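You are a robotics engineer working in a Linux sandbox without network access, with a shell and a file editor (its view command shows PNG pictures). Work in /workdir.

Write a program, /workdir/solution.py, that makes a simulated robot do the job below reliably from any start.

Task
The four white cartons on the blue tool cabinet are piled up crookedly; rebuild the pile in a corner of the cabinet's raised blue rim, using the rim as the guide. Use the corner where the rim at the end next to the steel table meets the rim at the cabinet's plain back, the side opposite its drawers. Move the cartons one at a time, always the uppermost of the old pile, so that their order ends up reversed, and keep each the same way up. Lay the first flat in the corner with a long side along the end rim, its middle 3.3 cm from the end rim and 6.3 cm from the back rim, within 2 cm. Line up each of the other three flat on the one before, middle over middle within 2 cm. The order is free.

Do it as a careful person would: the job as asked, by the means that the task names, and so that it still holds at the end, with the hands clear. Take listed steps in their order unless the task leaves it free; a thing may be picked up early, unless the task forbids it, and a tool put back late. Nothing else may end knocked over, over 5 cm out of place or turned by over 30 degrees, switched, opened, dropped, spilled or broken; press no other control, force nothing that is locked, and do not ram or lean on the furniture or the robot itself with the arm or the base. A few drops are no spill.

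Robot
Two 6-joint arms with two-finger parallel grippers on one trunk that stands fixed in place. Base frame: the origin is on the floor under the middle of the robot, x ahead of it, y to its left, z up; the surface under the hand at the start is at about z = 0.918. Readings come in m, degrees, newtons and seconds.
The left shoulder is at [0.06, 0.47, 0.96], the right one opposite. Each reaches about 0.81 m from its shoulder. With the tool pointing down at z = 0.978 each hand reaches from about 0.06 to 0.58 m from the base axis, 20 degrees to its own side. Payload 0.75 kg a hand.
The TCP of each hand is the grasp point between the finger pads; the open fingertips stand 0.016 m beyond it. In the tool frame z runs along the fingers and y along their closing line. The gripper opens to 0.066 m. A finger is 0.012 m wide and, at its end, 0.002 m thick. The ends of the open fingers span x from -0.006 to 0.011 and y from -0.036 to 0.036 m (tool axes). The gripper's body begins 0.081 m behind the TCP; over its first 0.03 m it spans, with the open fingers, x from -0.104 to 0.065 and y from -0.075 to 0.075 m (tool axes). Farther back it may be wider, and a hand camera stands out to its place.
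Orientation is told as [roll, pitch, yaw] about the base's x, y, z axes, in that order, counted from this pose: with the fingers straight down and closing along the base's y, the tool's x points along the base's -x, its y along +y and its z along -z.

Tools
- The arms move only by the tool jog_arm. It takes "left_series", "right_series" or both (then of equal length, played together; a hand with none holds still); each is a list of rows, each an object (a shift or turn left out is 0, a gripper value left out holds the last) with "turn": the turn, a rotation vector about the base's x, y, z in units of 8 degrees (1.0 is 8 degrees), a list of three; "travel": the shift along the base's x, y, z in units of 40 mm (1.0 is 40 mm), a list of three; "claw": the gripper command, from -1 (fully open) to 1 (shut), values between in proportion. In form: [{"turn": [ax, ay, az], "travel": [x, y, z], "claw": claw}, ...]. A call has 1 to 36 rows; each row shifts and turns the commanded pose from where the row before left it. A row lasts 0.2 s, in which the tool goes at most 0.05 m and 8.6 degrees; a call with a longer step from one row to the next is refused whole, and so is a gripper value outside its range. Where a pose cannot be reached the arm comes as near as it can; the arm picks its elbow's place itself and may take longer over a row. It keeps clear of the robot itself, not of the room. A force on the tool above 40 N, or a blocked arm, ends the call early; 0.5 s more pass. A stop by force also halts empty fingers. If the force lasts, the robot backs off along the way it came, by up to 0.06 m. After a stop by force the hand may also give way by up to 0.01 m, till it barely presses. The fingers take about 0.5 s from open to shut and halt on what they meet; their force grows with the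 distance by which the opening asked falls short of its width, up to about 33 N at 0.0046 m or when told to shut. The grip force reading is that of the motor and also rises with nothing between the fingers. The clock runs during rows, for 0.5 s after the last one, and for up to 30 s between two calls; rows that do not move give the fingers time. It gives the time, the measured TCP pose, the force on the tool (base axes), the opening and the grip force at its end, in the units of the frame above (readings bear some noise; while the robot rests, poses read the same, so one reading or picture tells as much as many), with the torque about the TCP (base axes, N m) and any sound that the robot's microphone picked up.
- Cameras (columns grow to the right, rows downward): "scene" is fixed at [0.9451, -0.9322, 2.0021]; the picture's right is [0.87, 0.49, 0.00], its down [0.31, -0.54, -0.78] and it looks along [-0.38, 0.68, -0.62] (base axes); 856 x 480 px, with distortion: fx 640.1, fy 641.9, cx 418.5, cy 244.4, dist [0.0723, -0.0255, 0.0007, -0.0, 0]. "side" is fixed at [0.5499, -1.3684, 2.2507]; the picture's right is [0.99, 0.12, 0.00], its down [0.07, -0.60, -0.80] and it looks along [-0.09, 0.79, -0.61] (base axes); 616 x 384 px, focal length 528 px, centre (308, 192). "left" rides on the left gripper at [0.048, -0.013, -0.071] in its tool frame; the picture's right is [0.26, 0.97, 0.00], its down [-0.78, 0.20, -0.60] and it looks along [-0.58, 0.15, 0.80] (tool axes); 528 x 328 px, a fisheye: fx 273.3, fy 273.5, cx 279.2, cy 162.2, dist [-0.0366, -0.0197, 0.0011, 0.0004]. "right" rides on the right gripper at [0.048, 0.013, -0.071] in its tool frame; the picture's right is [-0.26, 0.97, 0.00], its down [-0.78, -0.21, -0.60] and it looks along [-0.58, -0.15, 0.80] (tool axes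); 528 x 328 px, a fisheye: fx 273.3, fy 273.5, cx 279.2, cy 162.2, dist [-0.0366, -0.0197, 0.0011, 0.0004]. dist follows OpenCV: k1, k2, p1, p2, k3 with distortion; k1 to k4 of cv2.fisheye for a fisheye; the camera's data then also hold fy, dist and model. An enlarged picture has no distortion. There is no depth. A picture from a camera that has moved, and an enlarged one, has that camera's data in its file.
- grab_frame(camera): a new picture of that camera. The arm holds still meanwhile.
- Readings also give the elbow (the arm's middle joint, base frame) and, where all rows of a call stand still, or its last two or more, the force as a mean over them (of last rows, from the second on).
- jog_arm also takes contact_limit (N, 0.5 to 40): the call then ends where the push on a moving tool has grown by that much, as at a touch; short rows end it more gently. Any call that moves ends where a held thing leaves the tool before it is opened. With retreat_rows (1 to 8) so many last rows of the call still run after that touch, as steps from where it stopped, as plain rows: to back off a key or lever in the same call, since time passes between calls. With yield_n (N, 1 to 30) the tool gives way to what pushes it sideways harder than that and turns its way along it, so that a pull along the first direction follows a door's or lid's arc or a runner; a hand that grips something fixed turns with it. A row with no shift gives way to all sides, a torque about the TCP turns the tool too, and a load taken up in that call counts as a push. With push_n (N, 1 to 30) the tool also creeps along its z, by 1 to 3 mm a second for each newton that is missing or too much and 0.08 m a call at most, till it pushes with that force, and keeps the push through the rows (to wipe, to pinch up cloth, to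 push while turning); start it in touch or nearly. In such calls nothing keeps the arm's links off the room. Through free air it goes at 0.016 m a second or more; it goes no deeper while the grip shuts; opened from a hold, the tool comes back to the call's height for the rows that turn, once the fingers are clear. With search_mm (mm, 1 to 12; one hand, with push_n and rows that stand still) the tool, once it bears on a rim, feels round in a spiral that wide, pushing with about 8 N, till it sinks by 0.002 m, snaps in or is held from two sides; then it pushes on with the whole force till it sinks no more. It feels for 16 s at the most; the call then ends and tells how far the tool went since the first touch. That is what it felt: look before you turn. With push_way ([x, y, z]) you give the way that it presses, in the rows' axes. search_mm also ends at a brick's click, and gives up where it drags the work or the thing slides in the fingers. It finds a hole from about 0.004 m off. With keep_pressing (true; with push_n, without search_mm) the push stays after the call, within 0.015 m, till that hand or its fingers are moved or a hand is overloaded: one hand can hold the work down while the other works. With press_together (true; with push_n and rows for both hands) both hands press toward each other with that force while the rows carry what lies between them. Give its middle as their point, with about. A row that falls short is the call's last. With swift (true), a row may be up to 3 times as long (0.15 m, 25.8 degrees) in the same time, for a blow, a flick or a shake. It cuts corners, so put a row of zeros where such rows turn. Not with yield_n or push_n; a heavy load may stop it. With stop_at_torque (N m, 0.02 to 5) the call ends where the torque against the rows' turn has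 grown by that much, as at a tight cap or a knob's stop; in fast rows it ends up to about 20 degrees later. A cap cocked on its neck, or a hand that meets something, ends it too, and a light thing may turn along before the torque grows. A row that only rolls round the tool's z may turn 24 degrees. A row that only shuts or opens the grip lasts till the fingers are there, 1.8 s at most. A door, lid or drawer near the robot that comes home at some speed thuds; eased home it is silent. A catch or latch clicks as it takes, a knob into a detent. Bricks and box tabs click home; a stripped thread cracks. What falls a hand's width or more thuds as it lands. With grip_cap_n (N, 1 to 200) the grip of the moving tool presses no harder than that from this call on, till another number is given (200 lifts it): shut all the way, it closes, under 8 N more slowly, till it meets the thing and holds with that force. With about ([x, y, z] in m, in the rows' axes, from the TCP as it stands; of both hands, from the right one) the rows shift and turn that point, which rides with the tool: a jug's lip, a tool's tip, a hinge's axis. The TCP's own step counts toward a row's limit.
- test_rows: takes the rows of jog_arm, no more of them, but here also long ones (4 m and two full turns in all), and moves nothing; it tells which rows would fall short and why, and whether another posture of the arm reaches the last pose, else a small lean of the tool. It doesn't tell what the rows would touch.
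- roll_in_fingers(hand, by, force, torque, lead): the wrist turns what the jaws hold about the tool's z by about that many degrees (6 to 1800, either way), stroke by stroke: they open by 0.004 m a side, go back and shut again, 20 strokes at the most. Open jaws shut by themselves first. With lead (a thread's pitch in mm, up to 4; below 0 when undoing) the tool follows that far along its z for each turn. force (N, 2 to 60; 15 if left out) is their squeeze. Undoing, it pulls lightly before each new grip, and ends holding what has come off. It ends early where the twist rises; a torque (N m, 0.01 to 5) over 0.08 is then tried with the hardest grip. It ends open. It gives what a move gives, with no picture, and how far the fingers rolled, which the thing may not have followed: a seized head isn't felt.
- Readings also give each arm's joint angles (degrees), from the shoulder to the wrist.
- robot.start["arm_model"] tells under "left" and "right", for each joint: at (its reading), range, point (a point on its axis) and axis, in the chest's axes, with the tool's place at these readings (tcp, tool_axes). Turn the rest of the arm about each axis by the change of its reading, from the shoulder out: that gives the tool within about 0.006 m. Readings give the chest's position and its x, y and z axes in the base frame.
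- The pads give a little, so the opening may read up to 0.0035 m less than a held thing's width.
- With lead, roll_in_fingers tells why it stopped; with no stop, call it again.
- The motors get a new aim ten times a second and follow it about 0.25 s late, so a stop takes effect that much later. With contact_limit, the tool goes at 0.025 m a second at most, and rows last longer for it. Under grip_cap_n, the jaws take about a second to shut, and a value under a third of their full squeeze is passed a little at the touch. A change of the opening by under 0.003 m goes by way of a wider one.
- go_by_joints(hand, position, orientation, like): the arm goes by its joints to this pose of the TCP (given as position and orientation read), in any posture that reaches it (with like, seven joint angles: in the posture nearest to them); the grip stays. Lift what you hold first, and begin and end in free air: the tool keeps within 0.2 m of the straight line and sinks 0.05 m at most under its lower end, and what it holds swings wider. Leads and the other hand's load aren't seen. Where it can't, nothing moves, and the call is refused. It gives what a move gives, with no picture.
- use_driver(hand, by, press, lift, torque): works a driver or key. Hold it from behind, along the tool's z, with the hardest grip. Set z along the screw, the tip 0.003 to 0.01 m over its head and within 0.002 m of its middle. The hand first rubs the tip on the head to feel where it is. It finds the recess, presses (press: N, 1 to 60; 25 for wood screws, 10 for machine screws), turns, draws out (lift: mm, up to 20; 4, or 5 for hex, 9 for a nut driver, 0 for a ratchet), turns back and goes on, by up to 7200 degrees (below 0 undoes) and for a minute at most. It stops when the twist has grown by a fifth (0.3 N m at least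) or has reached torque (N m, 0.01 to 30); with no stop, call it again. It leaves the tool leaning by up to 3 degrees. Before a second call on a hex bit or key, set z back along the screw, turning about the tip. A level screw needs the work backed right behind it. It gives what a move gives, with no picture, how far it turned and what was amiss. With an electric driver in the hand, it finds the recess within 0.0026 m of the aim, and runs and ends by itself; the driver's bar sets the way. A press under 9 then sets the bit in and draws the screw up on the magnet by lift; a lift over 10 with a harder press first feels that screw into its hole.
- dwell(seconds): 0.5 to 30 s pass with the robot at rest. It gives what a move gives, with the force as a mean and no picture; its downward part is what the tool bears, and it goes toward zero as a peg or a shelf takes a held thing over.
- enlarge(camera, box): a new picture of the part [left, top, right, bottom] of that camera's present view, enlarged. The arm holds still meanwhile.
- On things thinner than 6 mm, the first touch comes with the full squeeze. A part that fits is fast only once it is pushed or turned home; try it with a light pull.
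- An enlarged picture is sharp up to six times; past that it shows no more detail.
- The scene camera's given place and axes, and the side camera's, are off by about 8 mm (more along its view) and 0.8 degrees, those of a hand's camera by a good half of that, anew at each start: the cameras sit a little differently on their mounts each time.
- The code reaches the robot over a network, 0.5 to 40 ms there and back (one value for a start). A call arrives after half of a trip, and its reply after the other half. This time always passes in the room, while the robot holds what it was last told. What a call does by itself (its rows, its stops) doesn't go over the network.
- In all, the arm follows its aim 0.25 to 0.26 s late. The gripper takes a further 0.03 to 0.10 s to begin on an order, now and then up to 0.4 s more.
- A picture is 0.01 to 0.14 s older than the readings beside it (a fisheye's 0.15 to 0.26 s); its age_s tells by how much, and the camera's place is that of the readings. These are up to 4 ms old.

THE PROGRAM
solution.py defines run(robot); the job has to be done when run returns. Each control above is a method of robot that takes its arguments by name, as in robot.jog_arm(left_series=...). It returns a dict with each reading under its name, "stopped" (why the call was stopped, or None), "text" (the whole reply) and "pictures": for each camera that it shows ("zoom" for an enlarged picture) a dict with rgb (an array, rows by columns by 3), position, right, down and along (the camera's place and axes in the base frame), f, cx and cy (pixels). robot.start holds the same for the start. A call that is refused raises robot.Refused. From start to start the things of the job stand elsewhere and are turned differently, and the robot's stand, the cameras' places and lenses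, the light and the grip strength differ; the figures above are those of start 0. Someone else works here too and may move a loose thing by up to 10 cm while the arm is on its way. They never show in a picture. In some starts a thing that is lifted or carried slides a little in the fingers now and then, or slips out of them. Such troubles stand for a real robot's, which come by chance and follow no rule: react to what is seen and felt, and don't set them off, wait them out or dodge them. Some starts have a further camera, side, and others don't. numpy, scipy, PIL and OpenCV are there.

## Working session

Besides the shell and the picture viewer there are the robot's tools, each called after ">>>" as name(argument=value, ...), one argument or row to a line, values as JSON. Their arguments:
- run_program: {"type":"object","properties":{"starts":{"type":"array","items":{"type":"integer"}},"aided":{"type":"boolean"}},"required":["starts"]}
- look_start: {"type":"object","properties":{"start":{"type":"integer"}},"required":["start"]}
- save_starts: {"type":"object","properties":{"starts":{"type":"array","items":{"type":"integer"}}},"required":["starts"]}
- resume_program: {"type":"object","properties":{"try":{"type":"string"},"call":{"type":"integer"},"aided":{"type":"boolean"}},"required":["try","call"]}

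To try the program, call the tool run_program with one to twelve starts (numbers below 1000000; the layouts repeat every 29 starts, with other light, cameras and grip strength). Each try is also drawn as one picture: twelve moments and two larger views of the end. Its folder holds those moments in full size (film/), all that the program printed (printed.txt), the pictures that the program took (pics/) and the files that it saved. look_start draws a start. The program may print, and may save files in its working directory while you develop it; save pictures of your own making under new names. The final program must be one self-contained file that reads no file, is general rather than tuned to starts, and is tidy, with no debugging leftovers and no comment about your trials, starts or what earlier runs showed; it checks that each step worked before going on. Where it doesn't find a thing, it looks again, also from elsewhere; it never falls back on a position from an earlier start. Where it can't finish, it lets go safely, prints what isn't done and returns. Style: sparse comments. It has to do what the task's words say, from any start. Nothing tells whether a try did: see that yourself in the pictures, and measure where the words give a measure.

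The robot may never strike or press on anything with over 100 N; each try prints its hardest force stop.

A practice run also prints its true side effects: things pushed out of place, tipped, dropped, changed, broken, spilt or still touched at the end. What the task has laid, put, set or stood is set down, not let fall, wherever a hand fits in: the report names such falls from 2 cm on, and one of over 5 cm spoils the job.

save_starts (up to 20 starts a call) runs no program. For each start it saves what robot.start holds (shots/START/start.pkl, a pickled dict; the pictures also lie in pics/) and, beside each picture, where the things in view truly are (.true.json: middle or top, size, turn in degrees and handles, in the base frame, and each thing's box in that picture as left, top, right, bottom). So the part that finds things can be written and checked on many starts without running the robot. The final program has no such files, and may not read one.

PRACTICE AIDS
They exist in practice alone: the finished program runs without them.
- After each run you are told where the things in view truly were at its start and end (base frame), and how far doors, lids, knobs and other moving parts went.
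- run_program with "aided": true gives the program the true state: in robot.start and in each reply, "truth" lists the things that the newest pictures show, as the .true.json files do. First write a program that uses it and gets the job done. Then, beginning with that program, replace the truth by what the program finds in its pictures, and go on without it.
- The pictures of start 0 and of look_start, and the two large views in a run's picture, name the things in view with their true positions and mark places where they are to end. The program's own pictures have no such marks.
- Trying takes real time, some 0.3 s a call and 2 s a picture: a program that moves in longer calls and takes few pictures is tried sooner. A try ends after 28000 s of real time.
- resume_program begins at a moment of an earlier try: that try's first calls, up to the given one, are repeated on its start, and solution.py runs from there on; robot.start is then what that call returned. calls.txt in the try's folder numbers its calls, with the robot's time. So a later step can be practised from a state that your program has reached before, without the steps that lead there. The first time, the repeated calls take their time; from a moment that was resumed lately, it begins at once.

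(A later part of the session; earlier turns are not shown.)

```bash
cd /workdir && ls && wc -l src/*.py dev/*.py && cat build py && cat src/p1_vision.py
```

```text
__pycache__
build
dev
pics
py
runs
shots
solution.py
src
start0
view
  546 src/p1_vision.py
  196 src/p2_arm.py
  122 src/p3_scene.py
  206 src/p4_plan.py
  156 src/p5_job.py
   91 dev/debug_tail.py
   16 dev/kin.py
   37 dev/replay.py
   14 dev/t_err.py
   28 dev/t_plan.py
   17 dev/t_survey.py
   35 dev/tools.py
 1464 total
#!/bin/bash
cd /workdir
cat src/p*.py > solution.py
if [ -n "$1" ]; then echo "VERBOSE=$1" >> solution.py; cat dev/debug_tail.py >> solution.py; fi
python3 -m py_compile solution.py && wc -l solution.py
#!/bin/bash
cd /workdir; PYTHONPATH=/workdir:$PYTHONPATH OMP_NUM_THREADS=1 OPENBLAS_NUM_THREADS=1 exec python3 "$@"
"""Restack four cartons in the rim corner of the tool cabinet.

A wire model of rim, cartons and fingers is fitted to the edges in the pictures. The fit steers the
fingers round each carton and the carton onto its place. What one arm cannot carry all the way is set
down where the other arm can take it.
"""
import itertools

import cv2
import numpy as np
from scipy.ndimage import map_coordinates
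from scipy.spatial.transform import Rotation

CARTON = np.array([0.122, 0.060, 0.040])
MAT = np.array([0.442, 0.662])
MAT_Z = 0.89
RIM_WIDTH = 0.009
RIM_HEIGHT = 0.009
FROM_BACK_RIM = 0.063
FROM_END_RIM = 0.033

DEG = np.pi / 180
EX, EY, EZ = np.eye(3)
TOOL_DOWN = np.diag([-1.0, 1.0, -1.0])
HANDS = ("left", "right")

# Finger outline in the tool frame, y counted outward from the finger's inner face.
FINGER_TIP = np.array([0.0086, 0.0003, 0.016])
FINGER_TIP_FAR = np.array([-0.0015, 0.0, 0.016])
FINGER_BACK = np.array([0.0178, 0.0229, -0.032])
FINGER_ROOT_FAR = np.array([-0.0214, 0.0055, -0.040])
FINGER_HULL = np.array([[0.0095, 0.001, 0.017], [-0.0025, -0.0005, 0.017], [-0.035, 0.008, -0.075],
                        [0.0190, 0.024, -0.032], [0.026, 0.032, -0.046], [0.026, 0.008, -0.046],
                        [0.020, 0.036, -0.075], [0.020, 0.008, -0.075]])

LIGHT_ON_DARK, ANY_EDGE, BLUE_EDGE = range(3)
BINS = 16


def turn(rotvec):
    return Rotation.from_rotvec(rotvec).as_matrix()


def rotvec(matrix):
    return Rotation.from_matrix(matrix).as_rotvec()


def norm(v):
    return np.linalg.norm(v, axis=-1)


def unit(v):
    return v / np.maximum(norm(v), 1e-12)[..., None]


def spread(metres, degrees):
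    return np.r_[np.broadcast_to(metres, 3), np.broadcast_to(degrees, 3) * DEG]


class Frame:
    """A pose, given in its parent's frame or else in the room's."""

    def __init__(self, R=None, t=(0, 0, 0), parent=None):
        self.R = np.eye(3) if R is None else np.array(R, float)
        self.t = np.array(t, float)
        self.parent = parent

    def pose(self):
        if self.parent is None:
            return self.R, self.t
        R, t = self.parent.pose()
        return R @ self.R, R @ self.t + t

    def to_room(self, points):
        R, t = self.pose()
        return np.asarray(points) @ R.T + t

    def to_local(self, points):
        R, t = self.pose()
        return (np.asarray(points) - t) @ R

    def attach(self, parent):
        R, t = self.pose()
        self.parent = parent
        if parent is not None:
            R, t = parent.pose()[0].T @ R, parent.to_local(t)
        self.R, self.t = R, t

    def rides_on(self, other):
        return self is other or (self.parent is not None and self.parent.rides_on(other))


class Box(Frame):
    def __init__(self, size, R=None, t=(0, 0, 0), parent=None):
        super().__init__(R, t, parent)
        self.half = np.array(size, float) / 2

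    def blocks(self, eye, points, reach=1.0, grow=0.0):
        """Which of the sight lines from eye to points pass through the box."""
        start = self.to_local(eye)
        way = self.to_local(points) - start
        way = np.where(np.abs(way) < 1e-9, 1e-9, way)
        a, b = (-self.half - grow - start) / way, (self.half + grow - start) / way
        enter, leave = np.minimum(a, b).max(-1), np.maximum(a, b).min(-1)
        return (enter < leave) & (leave > 0) & (enter < reach)

    def distance(self, points):
        out = np.abs(self.to_local(points)) - self.half
        return norm(np.maximum(out, 0)) + np.minimum(out.max(-1), 0)

    def corners(self):
        return self.to_room(np.array(list(itertools.product((-1, 1), repeat=3))) * self.half)


def box_edges(half, step):
    """Points along a box's edges with their direction, the normals of the two faces there and an edge number."""
    parts = []
    for axis, sa, sb in itertools.product(range(3), (-1, 1), (-1, 1)):
        along, na, nb = np.eye(3)[axis], sa * np.eye(3)[(axis + 1) % 3], sb * np.eye(3)[(axis + 2) % 3]
        count = max(2, int(2 * half[axis] / step))
        s = (np.arange(count) + 0.5) / count * 2 - 1
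        points = (na + nb) * half + np.outer(s * (half[axis] - 0.001), along)
        parts.append([points] + [np.tile(v, (count, 1)) for v in (along, na, nb)] + [np.full(count, len(parts))])
    return [np.concatenate(column) for column in zip(*parts)]


CARTON_EDGES = box_edges(CARTON / 2, 0.002)
SPARSE_EDGES = box_edges(CARTON / 2, 0.019)


class Cabinet(Frame):
    """Origin in the middle of the mat; x runs from the plain back to the drawers, y away from the steel table."""

    def __init__(self, x, y, yaw):
        super().__init__(turn(EZ * yaw), (x, y, MAT_Z))
        self.rims = []
        for axis, sign in itertools.product((0, 1), (-1, 1)):
            size = np.r_[MAT + 2 * RIM_WIDTH, 2 * RIM_HEIGHT]
            size[axis] = RIM_WIDTH
            self.rims.append(Box(size, t=np.eye(3)[axis] * sign * (MAT[axis] + RIM_WIDTH) / 2, parent=self))

    def over_mat(self, points, margin=0.0):
        return (np.abs(self.to_local(points)[..., :2]) < MAT / 2 + margin).all(-1)

    def rim_lines(self, eye, step=0.004):
        """The rim's outline from eye: near sides show against the mat, far sides against the room."""
        eye = self.to_local(eye)
        parts = []
        for axis, sign in itertools.product((0, 1), (-1, 1)):
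            out, along = sign * np.eye(3)[axis], np.eye(3)[1 - axis]
            s = np.arange(-MAT[1 - axis] / 2 + step, MAT[1 - axis] / 2, step)
            beyond = eye @ out - MAT[axis] / 2
            lines = [(0.0, out)] if beyond > -0.3 * eye[2] else []
            lines += [(RIM_WIDTH, -out)] if beyond < 0 else []
            for offset, blue_side in lines:
                points = out * (MAT[axis] / 2 + offset) + EZ * RIM_HEIGHT + np.outer(s, along)
                parts.append([self.to_room(points), np.tile(self.R @ along, (len(s), 1)),
                              np.tile(self.R @ blue_side, (len(s), 1)), np.full(len(s), len(parts))])
        return [np.concatenate(column) for column in zip(*parts)]


class View:
    """A picture together with the frame of the camera that took it."""

    def __init__(self, picture, camera):
        self.camera = camera
        self.focal = np.array([picture["f"], picture.get("fy", picture["f"])])
        self.centre = np.array([picture["cx"], picture["cy"]])
        self.model = picture.get("model")
        self.dist = np.array(picture.get("dist", np.zeros(5)))
        self.rgb = picture["rgb"]
        self.size = np.array(self.rgb.shape[1::-1])
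        rgb = cv2.GaussianBlur(self.rgb.astype(np.float32), (0, 0), 0.8)
        self.grey = rgb.mean(2)
        balance = np.median((rgb[..., 2] + 2) / (rgb[..., 0] + 2))
        self.blue = rgb[..., 2] / np.clip(balance, 0.9, 1.4) - rgb[..., 0]
        self.hidden = np.zeros(self.grey.shape, np.uint8)
        self.screens = []
        self._maps = None

    def project(self, points):
        p = self.camera.to_local(points)
        k = self.dist
        if self.model == "fisheye":
            side = np.maximum(norm(p[..., :2]), 1e-9)
            angle = np.arctan2(side, p[..., 2])
            valid = angle < 1.1
            a2 = np.minimum(angle, 1.5) ** 2
            xy = p[..., :2] * (angle * (1 + a2 * (k[0] + a2 * (k[1] + a2 * (k[2] + a2 * k[3])))) / side)[..., None]
        else:
            xy = p[..., :2] / np.maximum(p[..., 2:], 1e-3)
            r2 = (xy ** 2).sum(-1)
            valid = (p[..., 2] > 0.01) & (r2 < 2.5)
            r2 = np.minimum(r2, 2.5)
            x, y = xy[..., 0], xy[..., 1]
            skew = np.stack([2 * k[2] * x * y + k[3] * (r2 + 2 * x * x), k[2] * (r2 + 2 * y * y) + 2 * k[3] * x * y], -1)
            xy = xy * (1 + r2 * (k[0] + r2 * (k[1] + r2 * k[4])))[..., None] + skew
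        return xy * self.focal + self.centre - 0.5, valid

    def pixel(self, uv):
        return tuple(np.clip(np.rint(uv[..., i]), 0, self.size[i] - 1).astype(int) for i in (1, 0))

    def in_picture(self, uv, margin=3):
        return ((uv > margin) & (uv < self.size - 1 - margin)).all(-1)

    def sees(self, points, boxes=()):
        uv, valid = self.project(points)
        valid &= self.in_picture(uv) & (self.hidden[self.pixel(uv)] == 0)
        eye = self.camera.pose()[1]
        for box in (*boxes, *self.screens):
            valid &= ~box.blocks(eye, points, 0.999)
        return uv, valid

    def hide_fingers(self, tool, gap):
        for side in (-1, 1):
            hull = (FINGER_HULL + EY * gap / 2) * [1, side, 1]
            s = np.linspace(0, 1, 12)[:, None]
            for a, b, c in itertools.combinations(hull, 3):
                outline = np.concatenate([a + s * (b - a), b + s * (c - b), c + s * (a - c)])
                uv = self.project(tool.to_room(outline))[0]
                cv2.fillPoly(self.hidden, [np.rint(uv).astype(np.int32)], 1)
        self.hidden = cv2.dilate(self.hidden, np.ones((3, 3), np.uint8))
        self._maps = None

    def edge_maps(self):
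        """Distance to the nearest edge pixel, for each kind of edge and each direction."""
        if self._maps is None:
            level = cv2.GaussianBlur(self.grey, (0, 0), 2.0) + 25
            self._maps = np.empty((3, BINS) + self.grey.shape, np.uint8)
            for kind, image, least in ((LIGHT_ON_DARK, self.grey, 0.05), (ANY_EDGE, self.grey, 0.014),
                                       (BLUE_EDGE, self.blue, 0.02)):
                gx, gy = (cv2.Sobel(image, cv2.CV_32F, i, 1 - i) / 8 for i in (1, 0))
                ridge = cv2.Canny((gx * 64).astype(np.int16), (gy * 64).astype(np.int16), 32, 32, L2gradient=True)
                rows, cols = np.nonzero((ridge > 0) & (np.hypot(gx, gy) > least * level) & (self.hidden == 0))
                angle = np.arctan2(gy[rows, cols], gx[rows, cols]) * BINS / (2 * np.pi)
                period = BINS // 2 if kind == ANY_EDGE else BINS
                for b in range(period):
                    near = np.abs((angle - b + period / 2) % period - period / 2) < 0.9
                    mask = np.ones(image.shape, np.uint8)
                    mask[rows[near], cols[near]] = 0
                    self._maps[kind, b::period] = np.minimum(cv2.distanceTransform(mask, cv2.DIST_L2, 5) * 3, 255)
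        return self._maps

    def edge_distance(self, uv, normal, kind):
        direction = np.rint(np.arctan2(normal[..., 1], normal[..., 0]) * BINS / (2 * np.pi)).astype(int) % BINS
        return self.edge_maps()[(kind, direction) + self.pixel(uv)] / np.float32(3)

    def edge_offsets(self, uv, normal, kind, reach):
        """Offset along each normal to the best edge within reach pixels, and that edge's strength from 0 to 1."""
        steps = np.arange(-np.ceil(reach.max()) - 2, np.ceil(reach.max()) + 2.1, 0.5)
        along = normal[:, ::-1] * [1, -1]
        at = (uv[:, None, None] + steps[None, :, None, None] * normal[:, None, None]
              + np.array([-1.5, 0, 1.5])[None, None, :, None] * along[:, None, None])
        grey, blue = (map_coordinates(image, [at[..., 1], at[..., 0]], order=1, mode="nearest").mean(2)
                      for image in (self.grey, self.blue))
        profile = np.where((kind == BLUE_EDGE)[:, None], blue, grey)
        slope = (profile[:, 4:] - profile[:, :-4]) / 2
        slope = np.where((kind == ANY_EDGE)[:, None], np.abs(slope), slope)
        contrast = slope / (grey[:, 2:-2] + 25) / np.array([0.05, 0.014, 0.02])[kind][:, None]
        steps = steps[3:-3]
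        before, here, after = slope[:, :-2], slope[:, 1:-1], slope[:, 2:]
        contrast = np.where((here >= before) & (here > after) & (contrast[:, 1:-1] > 0.6), contrast[:, 1:-1], 0)
        merit = np.sqrt(contrast) * np.exp(-(steps / reach[:, None]) ** 2) * (np.abs(steps) <= reach[:, None])
        best = (np.arange(len(uv)), merit.argmax(1))
        bend = np.maximum(2 * here[best] - before[best] - after[best], 1e-6)
        offset = steps[best[1]] + np.clip(0.25 * (after[best] - before[best]) / bend, -0.25, 0.25)
        return offset, np.where(merit[best] > 0, np.minimum(contrast[best] / 1.5, 1), 0)


class Samples:
    """Points on the model's edges that one view should show, thinned to a few pixels apart."""

    def __init__(self, view, owner, points, along, inward, kind, line, error, boxes=()):
        uv, keep = view.sees(points, boxes)
        slope = np.stack([view.project(points + 1e-5 * e)[0] - uv for e in np.eye(3)], -1) / 1e-5
        normal = unit(np.einsum("nij,nj->ni", slope, along))[:, ::-1] * [1, -1]
        normal *= np.where(np.einsum("ni,nij,nj->n", normal, slope, inward) < 0, -1, 1)[:, None]
        gap = np.minimum(np.r_[0, norm(np.diff(uv, axis=0))], 50)
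        keep &= np.diff(np.cumsum(gap) // 5, prepend=-1) > 0
        self.view, self.owner = view, owner
        self.points, self.uv, self.slope, self.normal = points[keep], uv[keep], slope[keep], normal[keep]
        self.kind, self.line = np.broadcast_to(kind, len(points))[keep], line[keep]
        self.scale = view.focal[0] / norm(self.points - view.camera.pose()[1])
        self.sigma = np.hypot(0.6, error * self.scale)
        # Errors along one edge go together, so a long edge counts for less than its samples.
        self.weight = 1 / np.sqrt(1 + np.bincount(self.line, minlength=1)[self.line] / 6)

    def jacobian(self, frames):
        J = np.zeros((len(self.uv), 2, 6 * len(frames)))
        for i, frame in enumerate(frames):
            sign = int(self.owner.rides_on(frame)) - int(self.view.camera.rides_on(frame))
            if sign:
                axes = np.eye(3) if frame.parent is None else frame.parent.pose()[0]
                lever = (self.points - frame.pose()[1])[:, None]
                J[..., 6 * i:6 * i + 6] = sign * np.concatenate(
                    [self.slope @ axes, np.cross(lever, self.slope) @ axes], -1)
        return J


def carton_edges(view, R, centres, edges, cabinet, others):
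    """For a carton at each centre: its edge points, their inward direction and kind, and which of them face the camera."""
    eye = view.camera.pose()[1]
    local, _, na, nb = (column @ R.T for column in edges[:4])
    points = centres[..., None, :] + local
    way = points - eye
    fa, fb = (-(unit(way) * n).sum(-1) for n in (na, nb))
    outline = np.minimum(fa, fb) < 0
    shown = np.where(outline, np.maximum(fa, fb) > 0, np.minimum(fa, fb) > 0.05)
    behind = eye + way * ((cabinet.t[2] - eye[2]) / np.minimum(way[..., 2:], -1e-6))
    on_dark = outline & cabinet.over_mat(behind, -0.005)
    for other in others:
        on_dark &= ~other.blocks(eye, points, np.inf, 0.002)
    return points, -np.where((fa > fb)[..., None], nb, na), np.where(on_dark, LIGHT_ON_DARK, ANY_EDGE), shown


def shrunk(boxes):
    return [Box(2 * box.half - 0.002, *box.pose()) for box in boxes]


def carton_samples(view, carton, cabinet, others):
    R, centre = carton.pose()
    points, inward, kind, shown = carton_edges(view, R, centre, CARTON_EDGES, cabinet, others)
    return Samples(view, carton, points[shown], CARTON_EDGES[1][shown] @ R.T, inward[shown], kind[shown],
                   CARTON_EDGES[4][shown], 0.0004, shrunk(others) + cabinet.rims)


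def scene_samples(views, cabinet, cartons):
    found = []
    for view in views:
        points, along, blue_side, line = cabinet.rim_lines(view.camera.pose()[1])
        found.append(Samples(view, cabinet, points, along, blue_side, BLUE_EDGE, line, 0.0008, cartons))
        found += [carton_samples(view, c, cabinet, [o for o in cartons if o is not c]) for c in cartons]
    return [s for s in found if len(s.uv)]


def finger_samples(view, tool, gap):
    s = np.linspace(0.04, 0.96, 40)[:, None]
    parts = []
    for side in (-1, 1):
        for a, b, outward in ((FINGER_TIP, FINGER_BACK, EX + EY), (FINGER_TIP_FAR, FINGER_ROOT_FAR, -EX),
                              (FINGER_TIP, FINGER_TIP_FAR, EZ)):
            parts.append([(a + s * (b - a) + EY * gap / 2) * [1, side, 1], np.tile((b - a) * [1, side, 1], (len(s), 1)),
                          np.tile(outward * [1, side, 1], (len(s), 1)), np.full(len(s), len(parts))])
    points, along, outward, line = (np.concatenate(column) for column in zip(*parts))
    R = tool.pose()[0]
    return [Samples(view, tool, tool.to_room(points), along @ R.T, outward @ R.T, LIGHT_ON_DARK, line, 0.0002)]


class Fit:
    """Moves frames, each within its spread, till the model's edges lie on those in the pictures."""

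    def __init__(self, sampler, spreads):
        self.sampler = sampler
        self.frames = list(spreads)
        self.sigma = np.maximum(np.concatenate([spreads[f] for f in self.frames]), 1e-7)
        self.origin = [(f.R.copy(), f.t.copy()) for f in self.frames]
        self.x = np.zeros(len(self.sigma))
        self.covariance = np.eye(len(self.sigma))
        self.matches = []

    def apply(self, x):
        self.x = x
        for frame, (R, t), step in zip(self.frames, self.origin, (x * self.sigma).reshape(-1, 6)):
            frame.R, frame.t = turn(step[3:]) @ R, t + step[:3]
        return self

    def search(self, tries=40, width=24.0, seed=0):
        """Coarse alignment from many random starts; gives the distinct outcomes, best first."""
        samples = self.sampler()
        size = len(self.x)
        if not samples:
            return [self.x]
        J = [(s.jacobian(self.frames) * self.sigma).astype(np.float32) for s in samples]
        across = [np.einsum("ni,nij->nj", s.normal, j) for s, j in zip(samples, J)]
        X = np.random.default_rng(seed).normal(size=(tries, size)) * min(1.0, width / 24)
        X[0] = 0
        for w in np.geomspace(width, 2.5, 10):
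            H, g, score = np.tile(np.eye(size), (tries, 1, 1)), -(X + self.x), 0.0
            for s, j, a in zip(samples, J, across):
                uv = s.uv + (j @ X.T).transpose(2, 0, 1)
                d, ahead, behind = (s.view.edge_distance(uv + k * 1.5 * s.normal, s.normal, s.kind) for k in (0, 1, -1))
                trust = s.weight * np.where(s.kind == ANY_EDGE, 0.4, 1) * s.view.in_picture(uv, 0)
                pull = trust / (1 + (d / w) ** 2) ** 2 / (w / 2) ** 2
                H += (a.T * pull[:, None]) @ a
                g += (pull * d * np.clip((behind - ahead) / 3, -1, 1)) @ a
                score += (trust / (1 + (d / (1.5 + s.sigma)) ** 2)).sum(1)
            X += np.linalg.solve(H, g[..., None])[..., 0]
        X += self.x
        everything = np.concatenate(across)
        best = []
        for x in X[np.argsort(0.5 * (X ** 2).sum(1) - score)]:
            if all(np.percentile(np.abs(everything @ (x - other)), 90) > 3 for other in best):
                best.append(x)
        return best

    def refine(self, reaches=(6, 4, 3, 2.5)):
        size = len(self.x)
        for reach in reaches:
            samples = self.sampler()
            if not samples:
                self.matches = []
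                return self
            J = np.concatenate([np.einsum("ni,nij->nj", s.normal, s.jacobian(self.frames)) for s in samples]) * self.sigma
            found = [s.view.edge_offsets(s.uv, s.normal, s.kind, reach + s.sigma) for s in samples]
            offset, strength = (np.concatenate(column) for column in zip(*found))
            sigma = np.concatenate([s.sigma for s in samples])
            trust = strength * np.concatenate([s.weight for s in samples])
            step = np.zeros(size)
            for slack in (reach / 2, reach / 4, 0.0, 0.0):
                width = np.hypot(sigma, slack)
                weight = trust / (1 + ((offset - J @ step) / (1.5 * width)) ** 2) ** 2 / width ** 2
                H = np.eye(size) + (J.T * weight) @ J
                step = np.linalg.solve(H, J.T @ (weight * offset) - self.x)
            self.apply(self.x + step)
        self.covariance = np.linalg.inv(H)
        hit = (np.abs(offset - J @ step) < 0.5 + 1.5 * sigma) * strength
        self.matches = list(zip(samples, np.split(hit, np.cumsum([len(s.uv) for s in samples])[:-1])))
        return self

    def merit(self):
        gain = sum((s.weight * np.where(s.kind == ANY_EDGE, 0.6 * (hit - 0.2), hit - 0.4)).sum() for s, hit in self.matches)
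        return gain - 0.5 * (self.x ** 2).sum()

    def solve(self, tries=40, keep=3, width=24.0):
        outcomes = []
        for x in self.search(tries, width)[:keep]:
            self.apply(x).apply(self.search(4, 8.0)[0]).refine((5, 3))
            outcomes.append((self.merit(), self.x))
        return self.apply(max(outcomes, key=lambda o: o[0])[1]).refine((3, 2.5))

    def support(self, owner, view=None):
        """Share of an object's edges in sight that were found, and how many samples that rests on."""
        parts = [(s.weight * np.where(s.kind == ANY_EDGE, 0.5, 1), hit) for s, hit in self.matches
                 if s.owner is owner and view in (None, s.view)]
        total = sum(w.sum() for w, _ in parts)
        return (sum(w @ hit for w, hit in parts) / total if total else 0.0), sum(len(w) for w, _ in parts)

    def doubt(self, frame):
        i = 6 * self.frames.index(frame)
        return np.sqrt(np.diag(self.covariance)[i:i + 6]) * self.sigma[i:i + 6]


def grid(*axes):
    return np.stack(np.meshgrid(*axes, indexing="ij"), -1).reshape(-1, len(axes))


def edge_match(view, points, along, inward, kind, slack, boxes=()):
    """How well each model point lies on a like edge (0 to 1) given slack metres, and whether it is in sight."""
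    uv, seen = view.sees(points, boxes)
    normal = unit(view.project(points + 1e-4 * along)[0] - uv)[..., ::-1] * [1, -1]
    normal *= np.where(((view.project(points + 1e-4 * inward)[0] - uv) * normal).sum(-1) < 0, -1, 1)[..., None]
    width = 1 + slack * view.focal[0] / norm(points - view.camera.pose()[1])
    return 1 / (1 + (view.edge_distance(uv, normal, kind) / width) ** 2), seen


def guess_cabinet(views):
    """The pose, with the back toward the robot, at which the rim's outline lies best on blue edges."""
    best = (-np.inf, None)
    for step, shifts, yaws in ((0.03, grid(np.arange(0.3, 0.9, 0.03), np.arange(-0.5, 0.8, 0.03)), np.arange(-30, 31, 6)),
                               (0.01, grid(*[np.arange(-0.04, 0.041, 0.01)] * 2), np.arange(-6, 7, 2))):
        x, y, yaw = best[1] or (0, 0, 0)
        for angle in yaw + yaws * DEG:
            cabinet = Cabinet(0, 0, angle)
            points, along, blue_side, _ = cabinet.rim_lines(EZ, 0.05)
            points = points + np.c_[shifts + [x, y], np.zeros(len(shifts))][:, None]
            score = sum(np.multiply(*edge_match(view, points, along, blue_side, BLUE_EDGE, step / 2)).sum(1) for view in views)
            best = max(best, (score.max(), (*(shifts[score.argmax()] + [x, y]), angle)), key=lambda b: b[0])
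        best = (-np.inf, best[1])
    return Cabinet(*best[1])


def light_level(view, cabinet):
    """The grey above which a pixel is not mat."""
    points = cabinet.to_room(np.c_[grid(*[np.linspace(-0.48, 0.48, 25)] * 2) * MAT, np.zeros(625)])
    uv, seen = view.sees(points)
    return 1.35 * np.median(view.grey[view.pixel(uv[seen])]) + 15 if seen.any() else 0.0


def guess_carton(views, cabinet, others, height, spots, step, lie=np.eye(3), count=3):
    """The likeliest distinct poses for one more carton with its middle at this height, over these spots."""
    centres = np.c_[spots, np.full(len(spots), height)]
    centres = centres[cabinet.over_mat(centres, -0.015)]
    for other in others:
        centres = centres[other.distance(centres) > 0.012]
    core = grid(*[(-0.009, 0.009)] * 3)
    for view in views:
        uv, seen = view.sees(centres[:, None] + core, others)
        dark = seen & (view.grey[view.pixel(uv)] < light_level(view, cabinet))
        centres = centres[dark.mean(1) < 0.6]
    if not len(centres):
        return []
    yaws = np.arange(0, 180, 7.5) * DEG
    scores = np.zeros((len(yaws), len(centres)))
    for score, yaw in zip(scores, yaws):
        R = turn(EZ * yaw) @ lie
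        for view in views:
            points, inward, kind, shown = carton_edges(view, R, centres, SPARSE_EDGES, cabinet, others)
            match, seen = edge_match(view, points, SPARSE_EDGES[1] @ R.T, inward, kind, step / 3, shrunk(others))
            score += (shown * seen * np.where(kind == ANY_EDGE, 0.7 * (match - 0.25), match - 0.3)).sum(1)
    found = []
    while len(found) < count and scores.max() > 0:
        i, j = np.unravel_index(scores.argmax(), scores.shape)
        found.append(Box(CARTON, turn(EZ * yaws[i]) @ lie, centres[j]))
        scores[np.outer(np.abs(np.sin(yaws - yaws[i])) < 0.2, norm(centres - centres[j]) < 0.015)] = 0
    return found


def resting(metres, degrees):
    """The spread of a thing that lies flat."""
    return spread((metres, metres, 0.0004), (0.2, 0.2, degrees))


def fit_carton(views, cabinet, others, guesses, freedom=resting(0.006, 5)):
    """Each guess refined, as (merit, support, carton), best first."""
    outcomes = []
    for carton in guesses:
        fit = Fit(lambda: [s for s in (carton_samples(v, carton, cabinet, others) for v in views) if len(s.uv)],
                  {carton: freedom})
        fit.apply(fit.search(8, 12.0)[0]).refine((5, 3, 2.5))
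        outcomes.append((fit.merit(), fit.support(carton)[0], carton))
    return sorted(outcomes, key=lambda o: -o[0])


def around(centre, radius, step):
    offsets = grid(*[np.arange(-radius, radius + step / 2, step)] * 2)
    return centre[:2] + offsets[norm(offsets) <= radius + step / 2]


def level_height(level):
    return MAT_Z + (level + 0.5) * CARTON[2]


def find_cartons(views, cabinet, others, height, spots, step, count=3):
    return fit_carton(views, cabinet, others, guess_carton(views, cabinet, others, height, spots, step, count=count))


def find_under(views, cabinet, others, top):
    """The pile under a carton, lowest first, and its merit."""
    pile, total = [top], 0.0
    for level in reversed(range(round((top.t[2] - level_height(0)) / CARTON[2]))):
        found = find_cartons(views, cabinet, others + pile, level_height(level), around(pile[0].t, 0.024, 0.004), 0.004, 5)
        guess = (0.0, 0.0, Box(CARTON, pile[0].R, pile[0].t - EZ * CARTON[2]))
        merit, _, carton = max([guess, *found], key=lambda f: f[0] - (norm(f[2].t[:2] - top.t[:2]) / 0.02) ** 2)
        total += merit
        pile.insert(0, carton)
    return pile, total
```

```bash
cd /workdir && cat src/p2_arm.py src/p3_scene.py
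```

```text
SHOULDERS = {"left": np.array([0.06, 0.47, 0.96]), "right": np.array([0.06, -0.47, 0.96])}
UPPER_ARM, FOREARM, WRIST = 0.3059, 0.3, 0.2
# Joint order: base turn, upper arm from upright, elbow bend, wrist roll, wrist bend, tool roll.
PLAN_LIMITS = np.array([[-150, -60, 20, -150, 12, -160], [150, 76, 150, 150, 121, 160]]) * DEG
AIM_LIMITS = np.array([[-172, -88, 12, -172, -100, -172], [172, 80, 162, 172, 124, 172]]) * DEG
OPEN_GAP = 0.066
PAD = np.array([0.0035, 0.0, 0.016])
# Sizes and middles of the finger rail, the hand camera, the housing opposite it and the wrist.
HAND_PARTS = (((0.07, 0.152, 0.045), (0, 0, -0.0925)), ((0.036, 0.056, 0.034), (0.048, 0, -0.083)),
              ((0.09, 0.056, 0.055), (-0.075, 0, -0.1025)), ((0.074, 0.074, 0.115), (0, 0, -0.1675)))


class Trouble(Exception):
    """A step went wrong; the job can go on after a new look."""


class Halt(Exception):
    """The job cannot go on."""


def about(axis, angles):
    angles = np.asarray(angles, float)
    return turn(np.outer(angles.ravel(), axis)).reshape(angles.shape + (3, 3))


def joint_angles(hand, R, t):
    wrist = t - WRIST * R[..., 2] - SHOULDERS[hand]
    bend = np.arccos(np.clip((norm(wrist) ** 2 - UPPER_ARM ** 2 - FOREARM ** 2) / (2 * UPPER_ARM * FOREARM), -1, 1))
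    base = np.arctan2(wrist[..., 1], wrist[..., 0])
    lift = (np.arctan2(norm(wrist[..., :2]), wrist[..., 2])
            - np.arctan2(FOREARM * np.sin(bend), UPPER_ARM + FOREARM * np.cos(bend)))
    M = np.swapaxes(about(EZ, base) @ about(EY, lift + bend), -1, -2) @ R
    return np.stack([base, lift, bend, np.arctan2(M[..., 1, 2], M[..., 0, 2]), np.arccos(np.clip(M[..., 2, 2], -1, 1)),
                     np.arctan2(M[..., 2, 1], -M[..., 2, 0])], -1)


def links(hand, q):
    """Axes and far end of the upper arm, the forearm and the tool."""
    q = np.moveaxis(q, -1, 0)
    upper = about(EZ, q[0]) @ about(EY, q[1])
    fore = upper @ about(EY, q[2])
    tool = fore @ about(EZ, q[3]) @ about(EY, q[4]) @ about(EZ, q[5])
    elbow = SHOULDERS[hand] + UPPER_ARM * upper[..., 2]
    wrist = elbow + FOREARM * fore[..., 2]
    return (upper, elbow), (fore, wrist), (tool, wrist + WRIST * tool[..., 2])


def friction_lag(q):
    """How far each joint trails its aim while it turns; this grows with the weight it bears."""
    fore = FOREARM * np.abs(np.sin(q[..., 1] + q[..., 2]))
    reach = np.abs(UPPER_ARM * np.sin(q[..., 1]) + fore)
    return np.stack(np.broadcast_arrays(0.22, 0.15 + 2.0 * reach, 0.1 + 1.4 * fore, 0.12, 0.25, 0.2), -1) * DEG


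def joint_room(q):
    return np.minimum(q - PLAN_LIMITS[0], PLAN_LIMITS[1] - q).min(-1)


def path_through(poses):
    """Close-set poses along which the wrist runs straight from each pose to the next."""
    Rs, ts = [poses[0].R[None]], [poses[0].t[None]]
    for a, b in zip(poses, poses[1:]):
        swing = rotvec(b.R @ a.R.T)
        start, end = (pose.t - WRIST * pose.R[:, 2] for pose in (a, b))
        count = 2 + int((norm(end - start) + WRIST * norm(swing)) / 0.008)
        s = np.arange(1, count + 1)[:, None] / count
        Rs.append(turn(s * swing) @ a.R)
        ts.append(start + s * (end - start) + WRIST * Rs[-1][..., 2])
    return np.concatenate(Rs), np.concatenate(ts)


def camera_frame(picture):
    axes = np.array([picture["right"], picture["down"], picture["along"]]).T
    return Frame(turn(rotvec(axes)), picture["position"])


class Arm:
    """One arm. Its tool frame is where the pictures put the tool, which is not quite where the motors do."""

    def __init__(self, robot, hand):
        self.robot, self.hand = robot, hand
        self.tool = Frame()
        self.error = Frame()
        self.mount = None
        self.load = None
        self.read(robot.start)
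        self.restart()

    def read(self, reply):
        R = Rotation.from_euler("xyz", reply[self.hand + "_orientation"], degrees=True).as_matrix() @ TOOL_DOWN
        self.reading = Frame(R, reply[self.hand + "_position"])
        self.q = joint_angles(self.hand, self.reading.R, self.reading.t)
        self.gap = reply[self.hand + "_finger_gap"]
        self.reset_tool()

    def reset_tool(self):
        self.tool.R, self.tool.t = self.error.R @ self.reading.R, self.reading.t + self.error.t

    def accept_tool(self):
        self.error = Frame(self.tool.R @ self.reading.R.T, self.tool.t - self.reading.t)

    def restart(self):
        self.aim = self.reading
        self.bias = Frame()
        self.sense = np.zeros(6)

    def joints_for(self, R, t):
        return joint_angles(self.hand, self.error.R.T @ R, t - self.error.t)

    def boxes(self):
        R, t = self.tool.pose()
        fingers = [((0.03, 0.02, 0.097), (0, side * (self.gap / 2 + 0.01), -0.0325)) for side in (-1, 1)]
        parts = [Box(size, R, t + R @ centre) for size, centre in (*fingers, *HAND_PARTS)]
        return parts + [Box((0.08, 0.08, 0.36), axes, end - 0.15 * axes[:, 2]) for axes, end in links(self.hand, self.q)[:2]]

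    def jog(self, rows):
        for first in range(0, len(rows), 36):
            reply = self.robot.jog_arm(**{self.hand + "_series": rows[first:first + 36]})
            self.read(reply)
            if reply["stopped"]:
                self.restart()
                raise Trouble(f"the {self.hand} arm was stopped: {reply['stopped']}")

    def follow(self, poses, pace=0.035):
        """Goes through the poses at pace metres a row, aiming ahead by what friction holds each joint back."""
        R, t = path_through([self.tool, *poses])
        q = np.unwrap(self.joints_for(R, t), axis=0)
        effort = np.maximum(norm(np.diff(t, axis=0)) / pace, np.abs(np.diff(q, axis=0)).max(1) / (8 * DEG))
        effort = np.r_[0, np.cumsum(effort)]
        count = int(effort[-1] + min(effort[-1], 2)) + 1
        speed = np.minimum(1, np.minimum(np.arange(count) + 0.5, count - 0.5 - np.arange(count)) / 2)
        times = np.r_[0, np.cumsum(speed)] / speed.sum() * effort[-1]
        q = np.stack([np.interp(times, effort, column) for column in q.T], -1)
        rows = []
        for i, here in enumerate(q):
            ahead = q[min(i + 2, count)] - here
            self.sense = np.where(np.abs(ahead) > 0.04 * DEG, np.sign(ahead), self.sense)
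            R, t = links(self.hand, np.clip(here + self.sense * friction_lag(here), *AIM_LIMITS))[2]
            aim = Frame(self.bias.R @ R, t + self.bias.t)
            shift, swing = (aim.t - self.aim.t) / 0.04, rotvec(aim.R @ self.aim.R.T) / (8 * DEG)
            parts = 1 + int(max(norm(shift) / 1.2, norm(swing)))
            rows += [{"travel": (shift / parts).tolist(), "turn": (swing / parts).tolist()}] * parts
            self.aim = aim
        self.jog(rows)
        R, t = links(self.hand, self.q + self.sense * friction_lag(self.q))[2]
        self.bias = Frame(self.aim.R @ R.T, self.aim.t - t)

    def settle(self, pose, tolerance, tries=3):
        for _ in range(tries):
            if norm(pose.t - self.tool.t) < tolerance and norm(rotvec(pose.R @ self.tool.R.T)) < 1.5 * DEG:
                break
            self.follow([pose], 0.015)

    def centre_on(self, box, tolerance=0.0007):
        """Brings the pads over the box's middle plane with the base joint alone, which has the least friction."""
        across = box.pose()[0][:, 1]
        for _ in range(4):
            pad = self.tool.to_room(PAD)
            off = box.to_local(pad)[1]
            lever = np.cross(EZ, pad - SHOULDERS[self.hand]) @ across
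            if abs(off) < tolerance:
                break
            if abs(lever) > 0.15:
                swing = turn(EZ * -off / lever)
                self.follow([Frame(swing @ self.tool.R, SHOULDERS[self.hand] + swing @ (self.tool.t - SHOULDERS[self.hand]))])
            else:
                self.follow([Frame(self.tool.R, self.tool.t - off * across)])
        return abs(box.to_local(self.tool.to_room(PAD))[1])

    def set_claw(self, claw):
        self.jog([{"claw": claw}] * 4)

    def look(self):
        self.read(self.robot.dwell(seconds=0.5))
        picture = self.robot.grab_frame(camera=self.hand)["pictures"][self.hand]
        mount = self.mount
        if mount is None:
            mount = camera_frame(picture)
            mount.attach(self.reading)
        view = View(picture, Frame(mount.R, mount.t, self.tool))
        if self.mount is not None:
            view.hide_fingers(self.tool, self.gap)
        return view

    def calibrate(self):
        """Places the hand camera by the outline of the open fingers; gives the view, or None if they don't show well."""
        view = self.look()
        fit = Fit(lambda: finger_samples(view, self.tool, self.gap), {view.camera: spread(0.0045, 0.4)}).solve()
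        share, count = fit.support(self.tool)
        if share < 0.7 or count < 20:
            return None
        self.mount = Frame(view.camera.R, view.camera.t)
        view.hide_fingers(self.tool, self.gap)
        return view


class Scene:
    """Where the cabinet and the cartons are, kept up from the pictures."""

    def __init__(self, robot, arms):
        self.robot, self.arms = robot, arms
        self.names = [name for name in ("scene", "side") if name in robot.start["pictures"]]
        self.wide = {}
        self.cabinet = None
        self.anchored = False
        self.old, self.new, self.loose = [], [], []

    @property
    def cartons(self):
        return self.old + self.new + self.loose

    def others(self, carton):
        return [other for other in self.cartons if other is not carton]

    def obstacles(self, but=None):
        """What the hands have to keep clear of; the space over the steel table counts as taken."""
        body = Box((*(MAT + 2 * RIM_WIDTH), 1.0), t=(0, 0, -0.5), parent=self.cabinet)
        table = [Box((1.0, 1.0, 1.0), t=(0.5 - MAT[0] / 2, -0.5 - beyond - MAT[1] / 2, height - 0.5), parent=self.cabinet)
                 for beyond, height in ((0.08, 0.06), (0.2, 0.32))]
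        return [body, *table, *self.cabinet.rims, *self.others(but)]

    def fixed_view(self, picture, camera):
        view = View(picture, camera)
        view.screens = [box for arm in self.arms for box in arm.boxes()]
        return view

    def wide_views(self):
        for name in self.names:
            picture = self.robot.grab_frame(camera=name)["pictures"][name]
            self.wide[name] = self.fixed_view(picture, self.wide[name].camera if name in self.wide else camera_frame(picture))
        return list(self.wide.values())

    def close_ups(self, centre, radius=0.13):
        views = []
        for name, wide in self.wide.items():
            uv, valid = wide.project(centre)
            if valid and wide.in_picture(uv):
                zoom = np.clip(wide.size[1] / 2 * norm(centre - wide.camera.t) / (radius * wide.focal[1]), 1, 6)
                size = np.ceil(wide.size / zoom)
                corner = np.clip(np.rint(uv - size / 2), 0, wide.size - size)
                box = [int(v) for v in (*corner, *(corner + size))]
                picture = self.robot.enlarge(camera=name, box=box)["pictures"]["zoom"]
                views.append(self.fixed_view(picture, Frame(parent=wide.camera)))
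        return views

    def fit(self, views, spreads):
        shaky = {view.camera: spread(0.0015, 0.05) for view in views
                 if any(view.camera.parent is wide.camera for wide in self.wide.values())}
        return Fit(lambda: scene_samples(views, self.cabinet, self.cartons), {**shaky, **spreads})

    def survey(self):
        views = self.wide_views()
        self.cabinet = guess_cabinet(views)
        fit = self.fit(views, {self.cabinet: spread((0.02, 0.02, 0), (0, 0, 2)),
                               **{view.camera: spread(0.008, 0.6) for view in views}}).solve()
        if fit.support(self.cabinet)[0] < 0.5:
            raise Trouble("the cabinet's rim was not found")
        tops = find_cartons(views, self.cabinet, [], level_height(3), around(self.cabinet.t, 0.4, 0.01), 0.01, 6)
        if not tops:
            raise Trouble("the pile was not found")
        top = tops[0][2]
        close = self.close_ups(top.t - EZ * 0.06)
        cameras = {view.camera: spread(0.004, 0.3) for view in views}
        self.old = [top]
        self.fit(views + close, {top: resting(0.004, 3), **cameras}).solve(12, 2, 12.0)
        self.old = find_under(close, self.cabinet, [], top)[0]
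        fit = self.fit(views + close, {**{carton: resting(0.003, 2) for carton in self.old}, **cameras}).refine()
        if fit.support(top)[0] < 0.5:
            raise Trouble("the pile was not found")

    def place_tool(self, arm, view):
        """The first fix of a tool by the rim. The first of all also ties the fixed cameras' room to the robot."""
        far = 0.01 if self.anchored else 0.02
        fit = self.fit([view], {arm.tool: spread((far, far, 0.005), 3.5)}).solve(120, 4, 40.0)
        share, count = fit.support(self.cabinet)
        if share < 0.5 or count < 20:
            arm.reset_tool()
            return False
        if not self.anchored:
            shift = (arm.tool.t - arm.reading.t) * [1, 1, 0]
            for frame in (arm.tool, self.cabinet, *self.cartons, *(wide.camera for wide in self.wide.values())):
                frame.t = frame.t - shift
            self.anchored = True
        arm.accept_tool()
        return True

    def confirm(self, carton):
        """Looks a resting carton up in the fixed cameras."""
        views = self.close_ups(carton.t)
        fit = self.fit(views, {carton: resting(0.006, 5)}).solve(20, 3, 20.0)
        return fit.support(carton)[0] > 0.5

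    def watch(self, arm, carton, rough=True, close_ups=False):
        """Fixes the tool and a resting carton against each other with the hand camera."""
        views = [arm.look()] + (self.close_ups(carton.t) if close_ups else [])
        if rough:
            fit = self.fit(views, {arm.tool: spread(0.007, 2.0), carton: resting(0.003, 2.5)}).solve()
        else:
            fit = self.fit(views, {arm.tool: spread(0.003, 1.0), carton: resting(0.001, 1.0)}).solve(12, 2, 12.0)
        share, count = fit.support(carton, views[0])
        if share < 0.55 or count < 12:
            fit.apply(0 * fit.x)
            raise Trouble("a carton is not where it was")
        arm.accept_tool()

    def watch_load(self, arm, close_ups=False):
        """Fixes the held carton in the tool and the tool in the room."""
        views = [arm.look()] + (self.close_ups(arm.load.pose()[1] - EZ * 0.03) if close_ups else [])
        fit = Fit(lambda: [carton_samples(views[0], arm.load, self.cabinet, self.others(arm.load))],
                  {arm.load: spread((0.005, 0.001, 0.005), (2, 5, 2))}).solve()
        share, count = fit.support(arm.load)
        if share < 0.5 or count < 10:
            fit.apply(0 * fit.x)
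            raise Trouble("the carton is not seen between the fingers")
        fit = self.fit(views, {arm.tool: spread(0.005, 1.5), arm.load: spread(0.001, 0.5)}).solve(20, 2, 20.0)
        arm.accept_tool()
```

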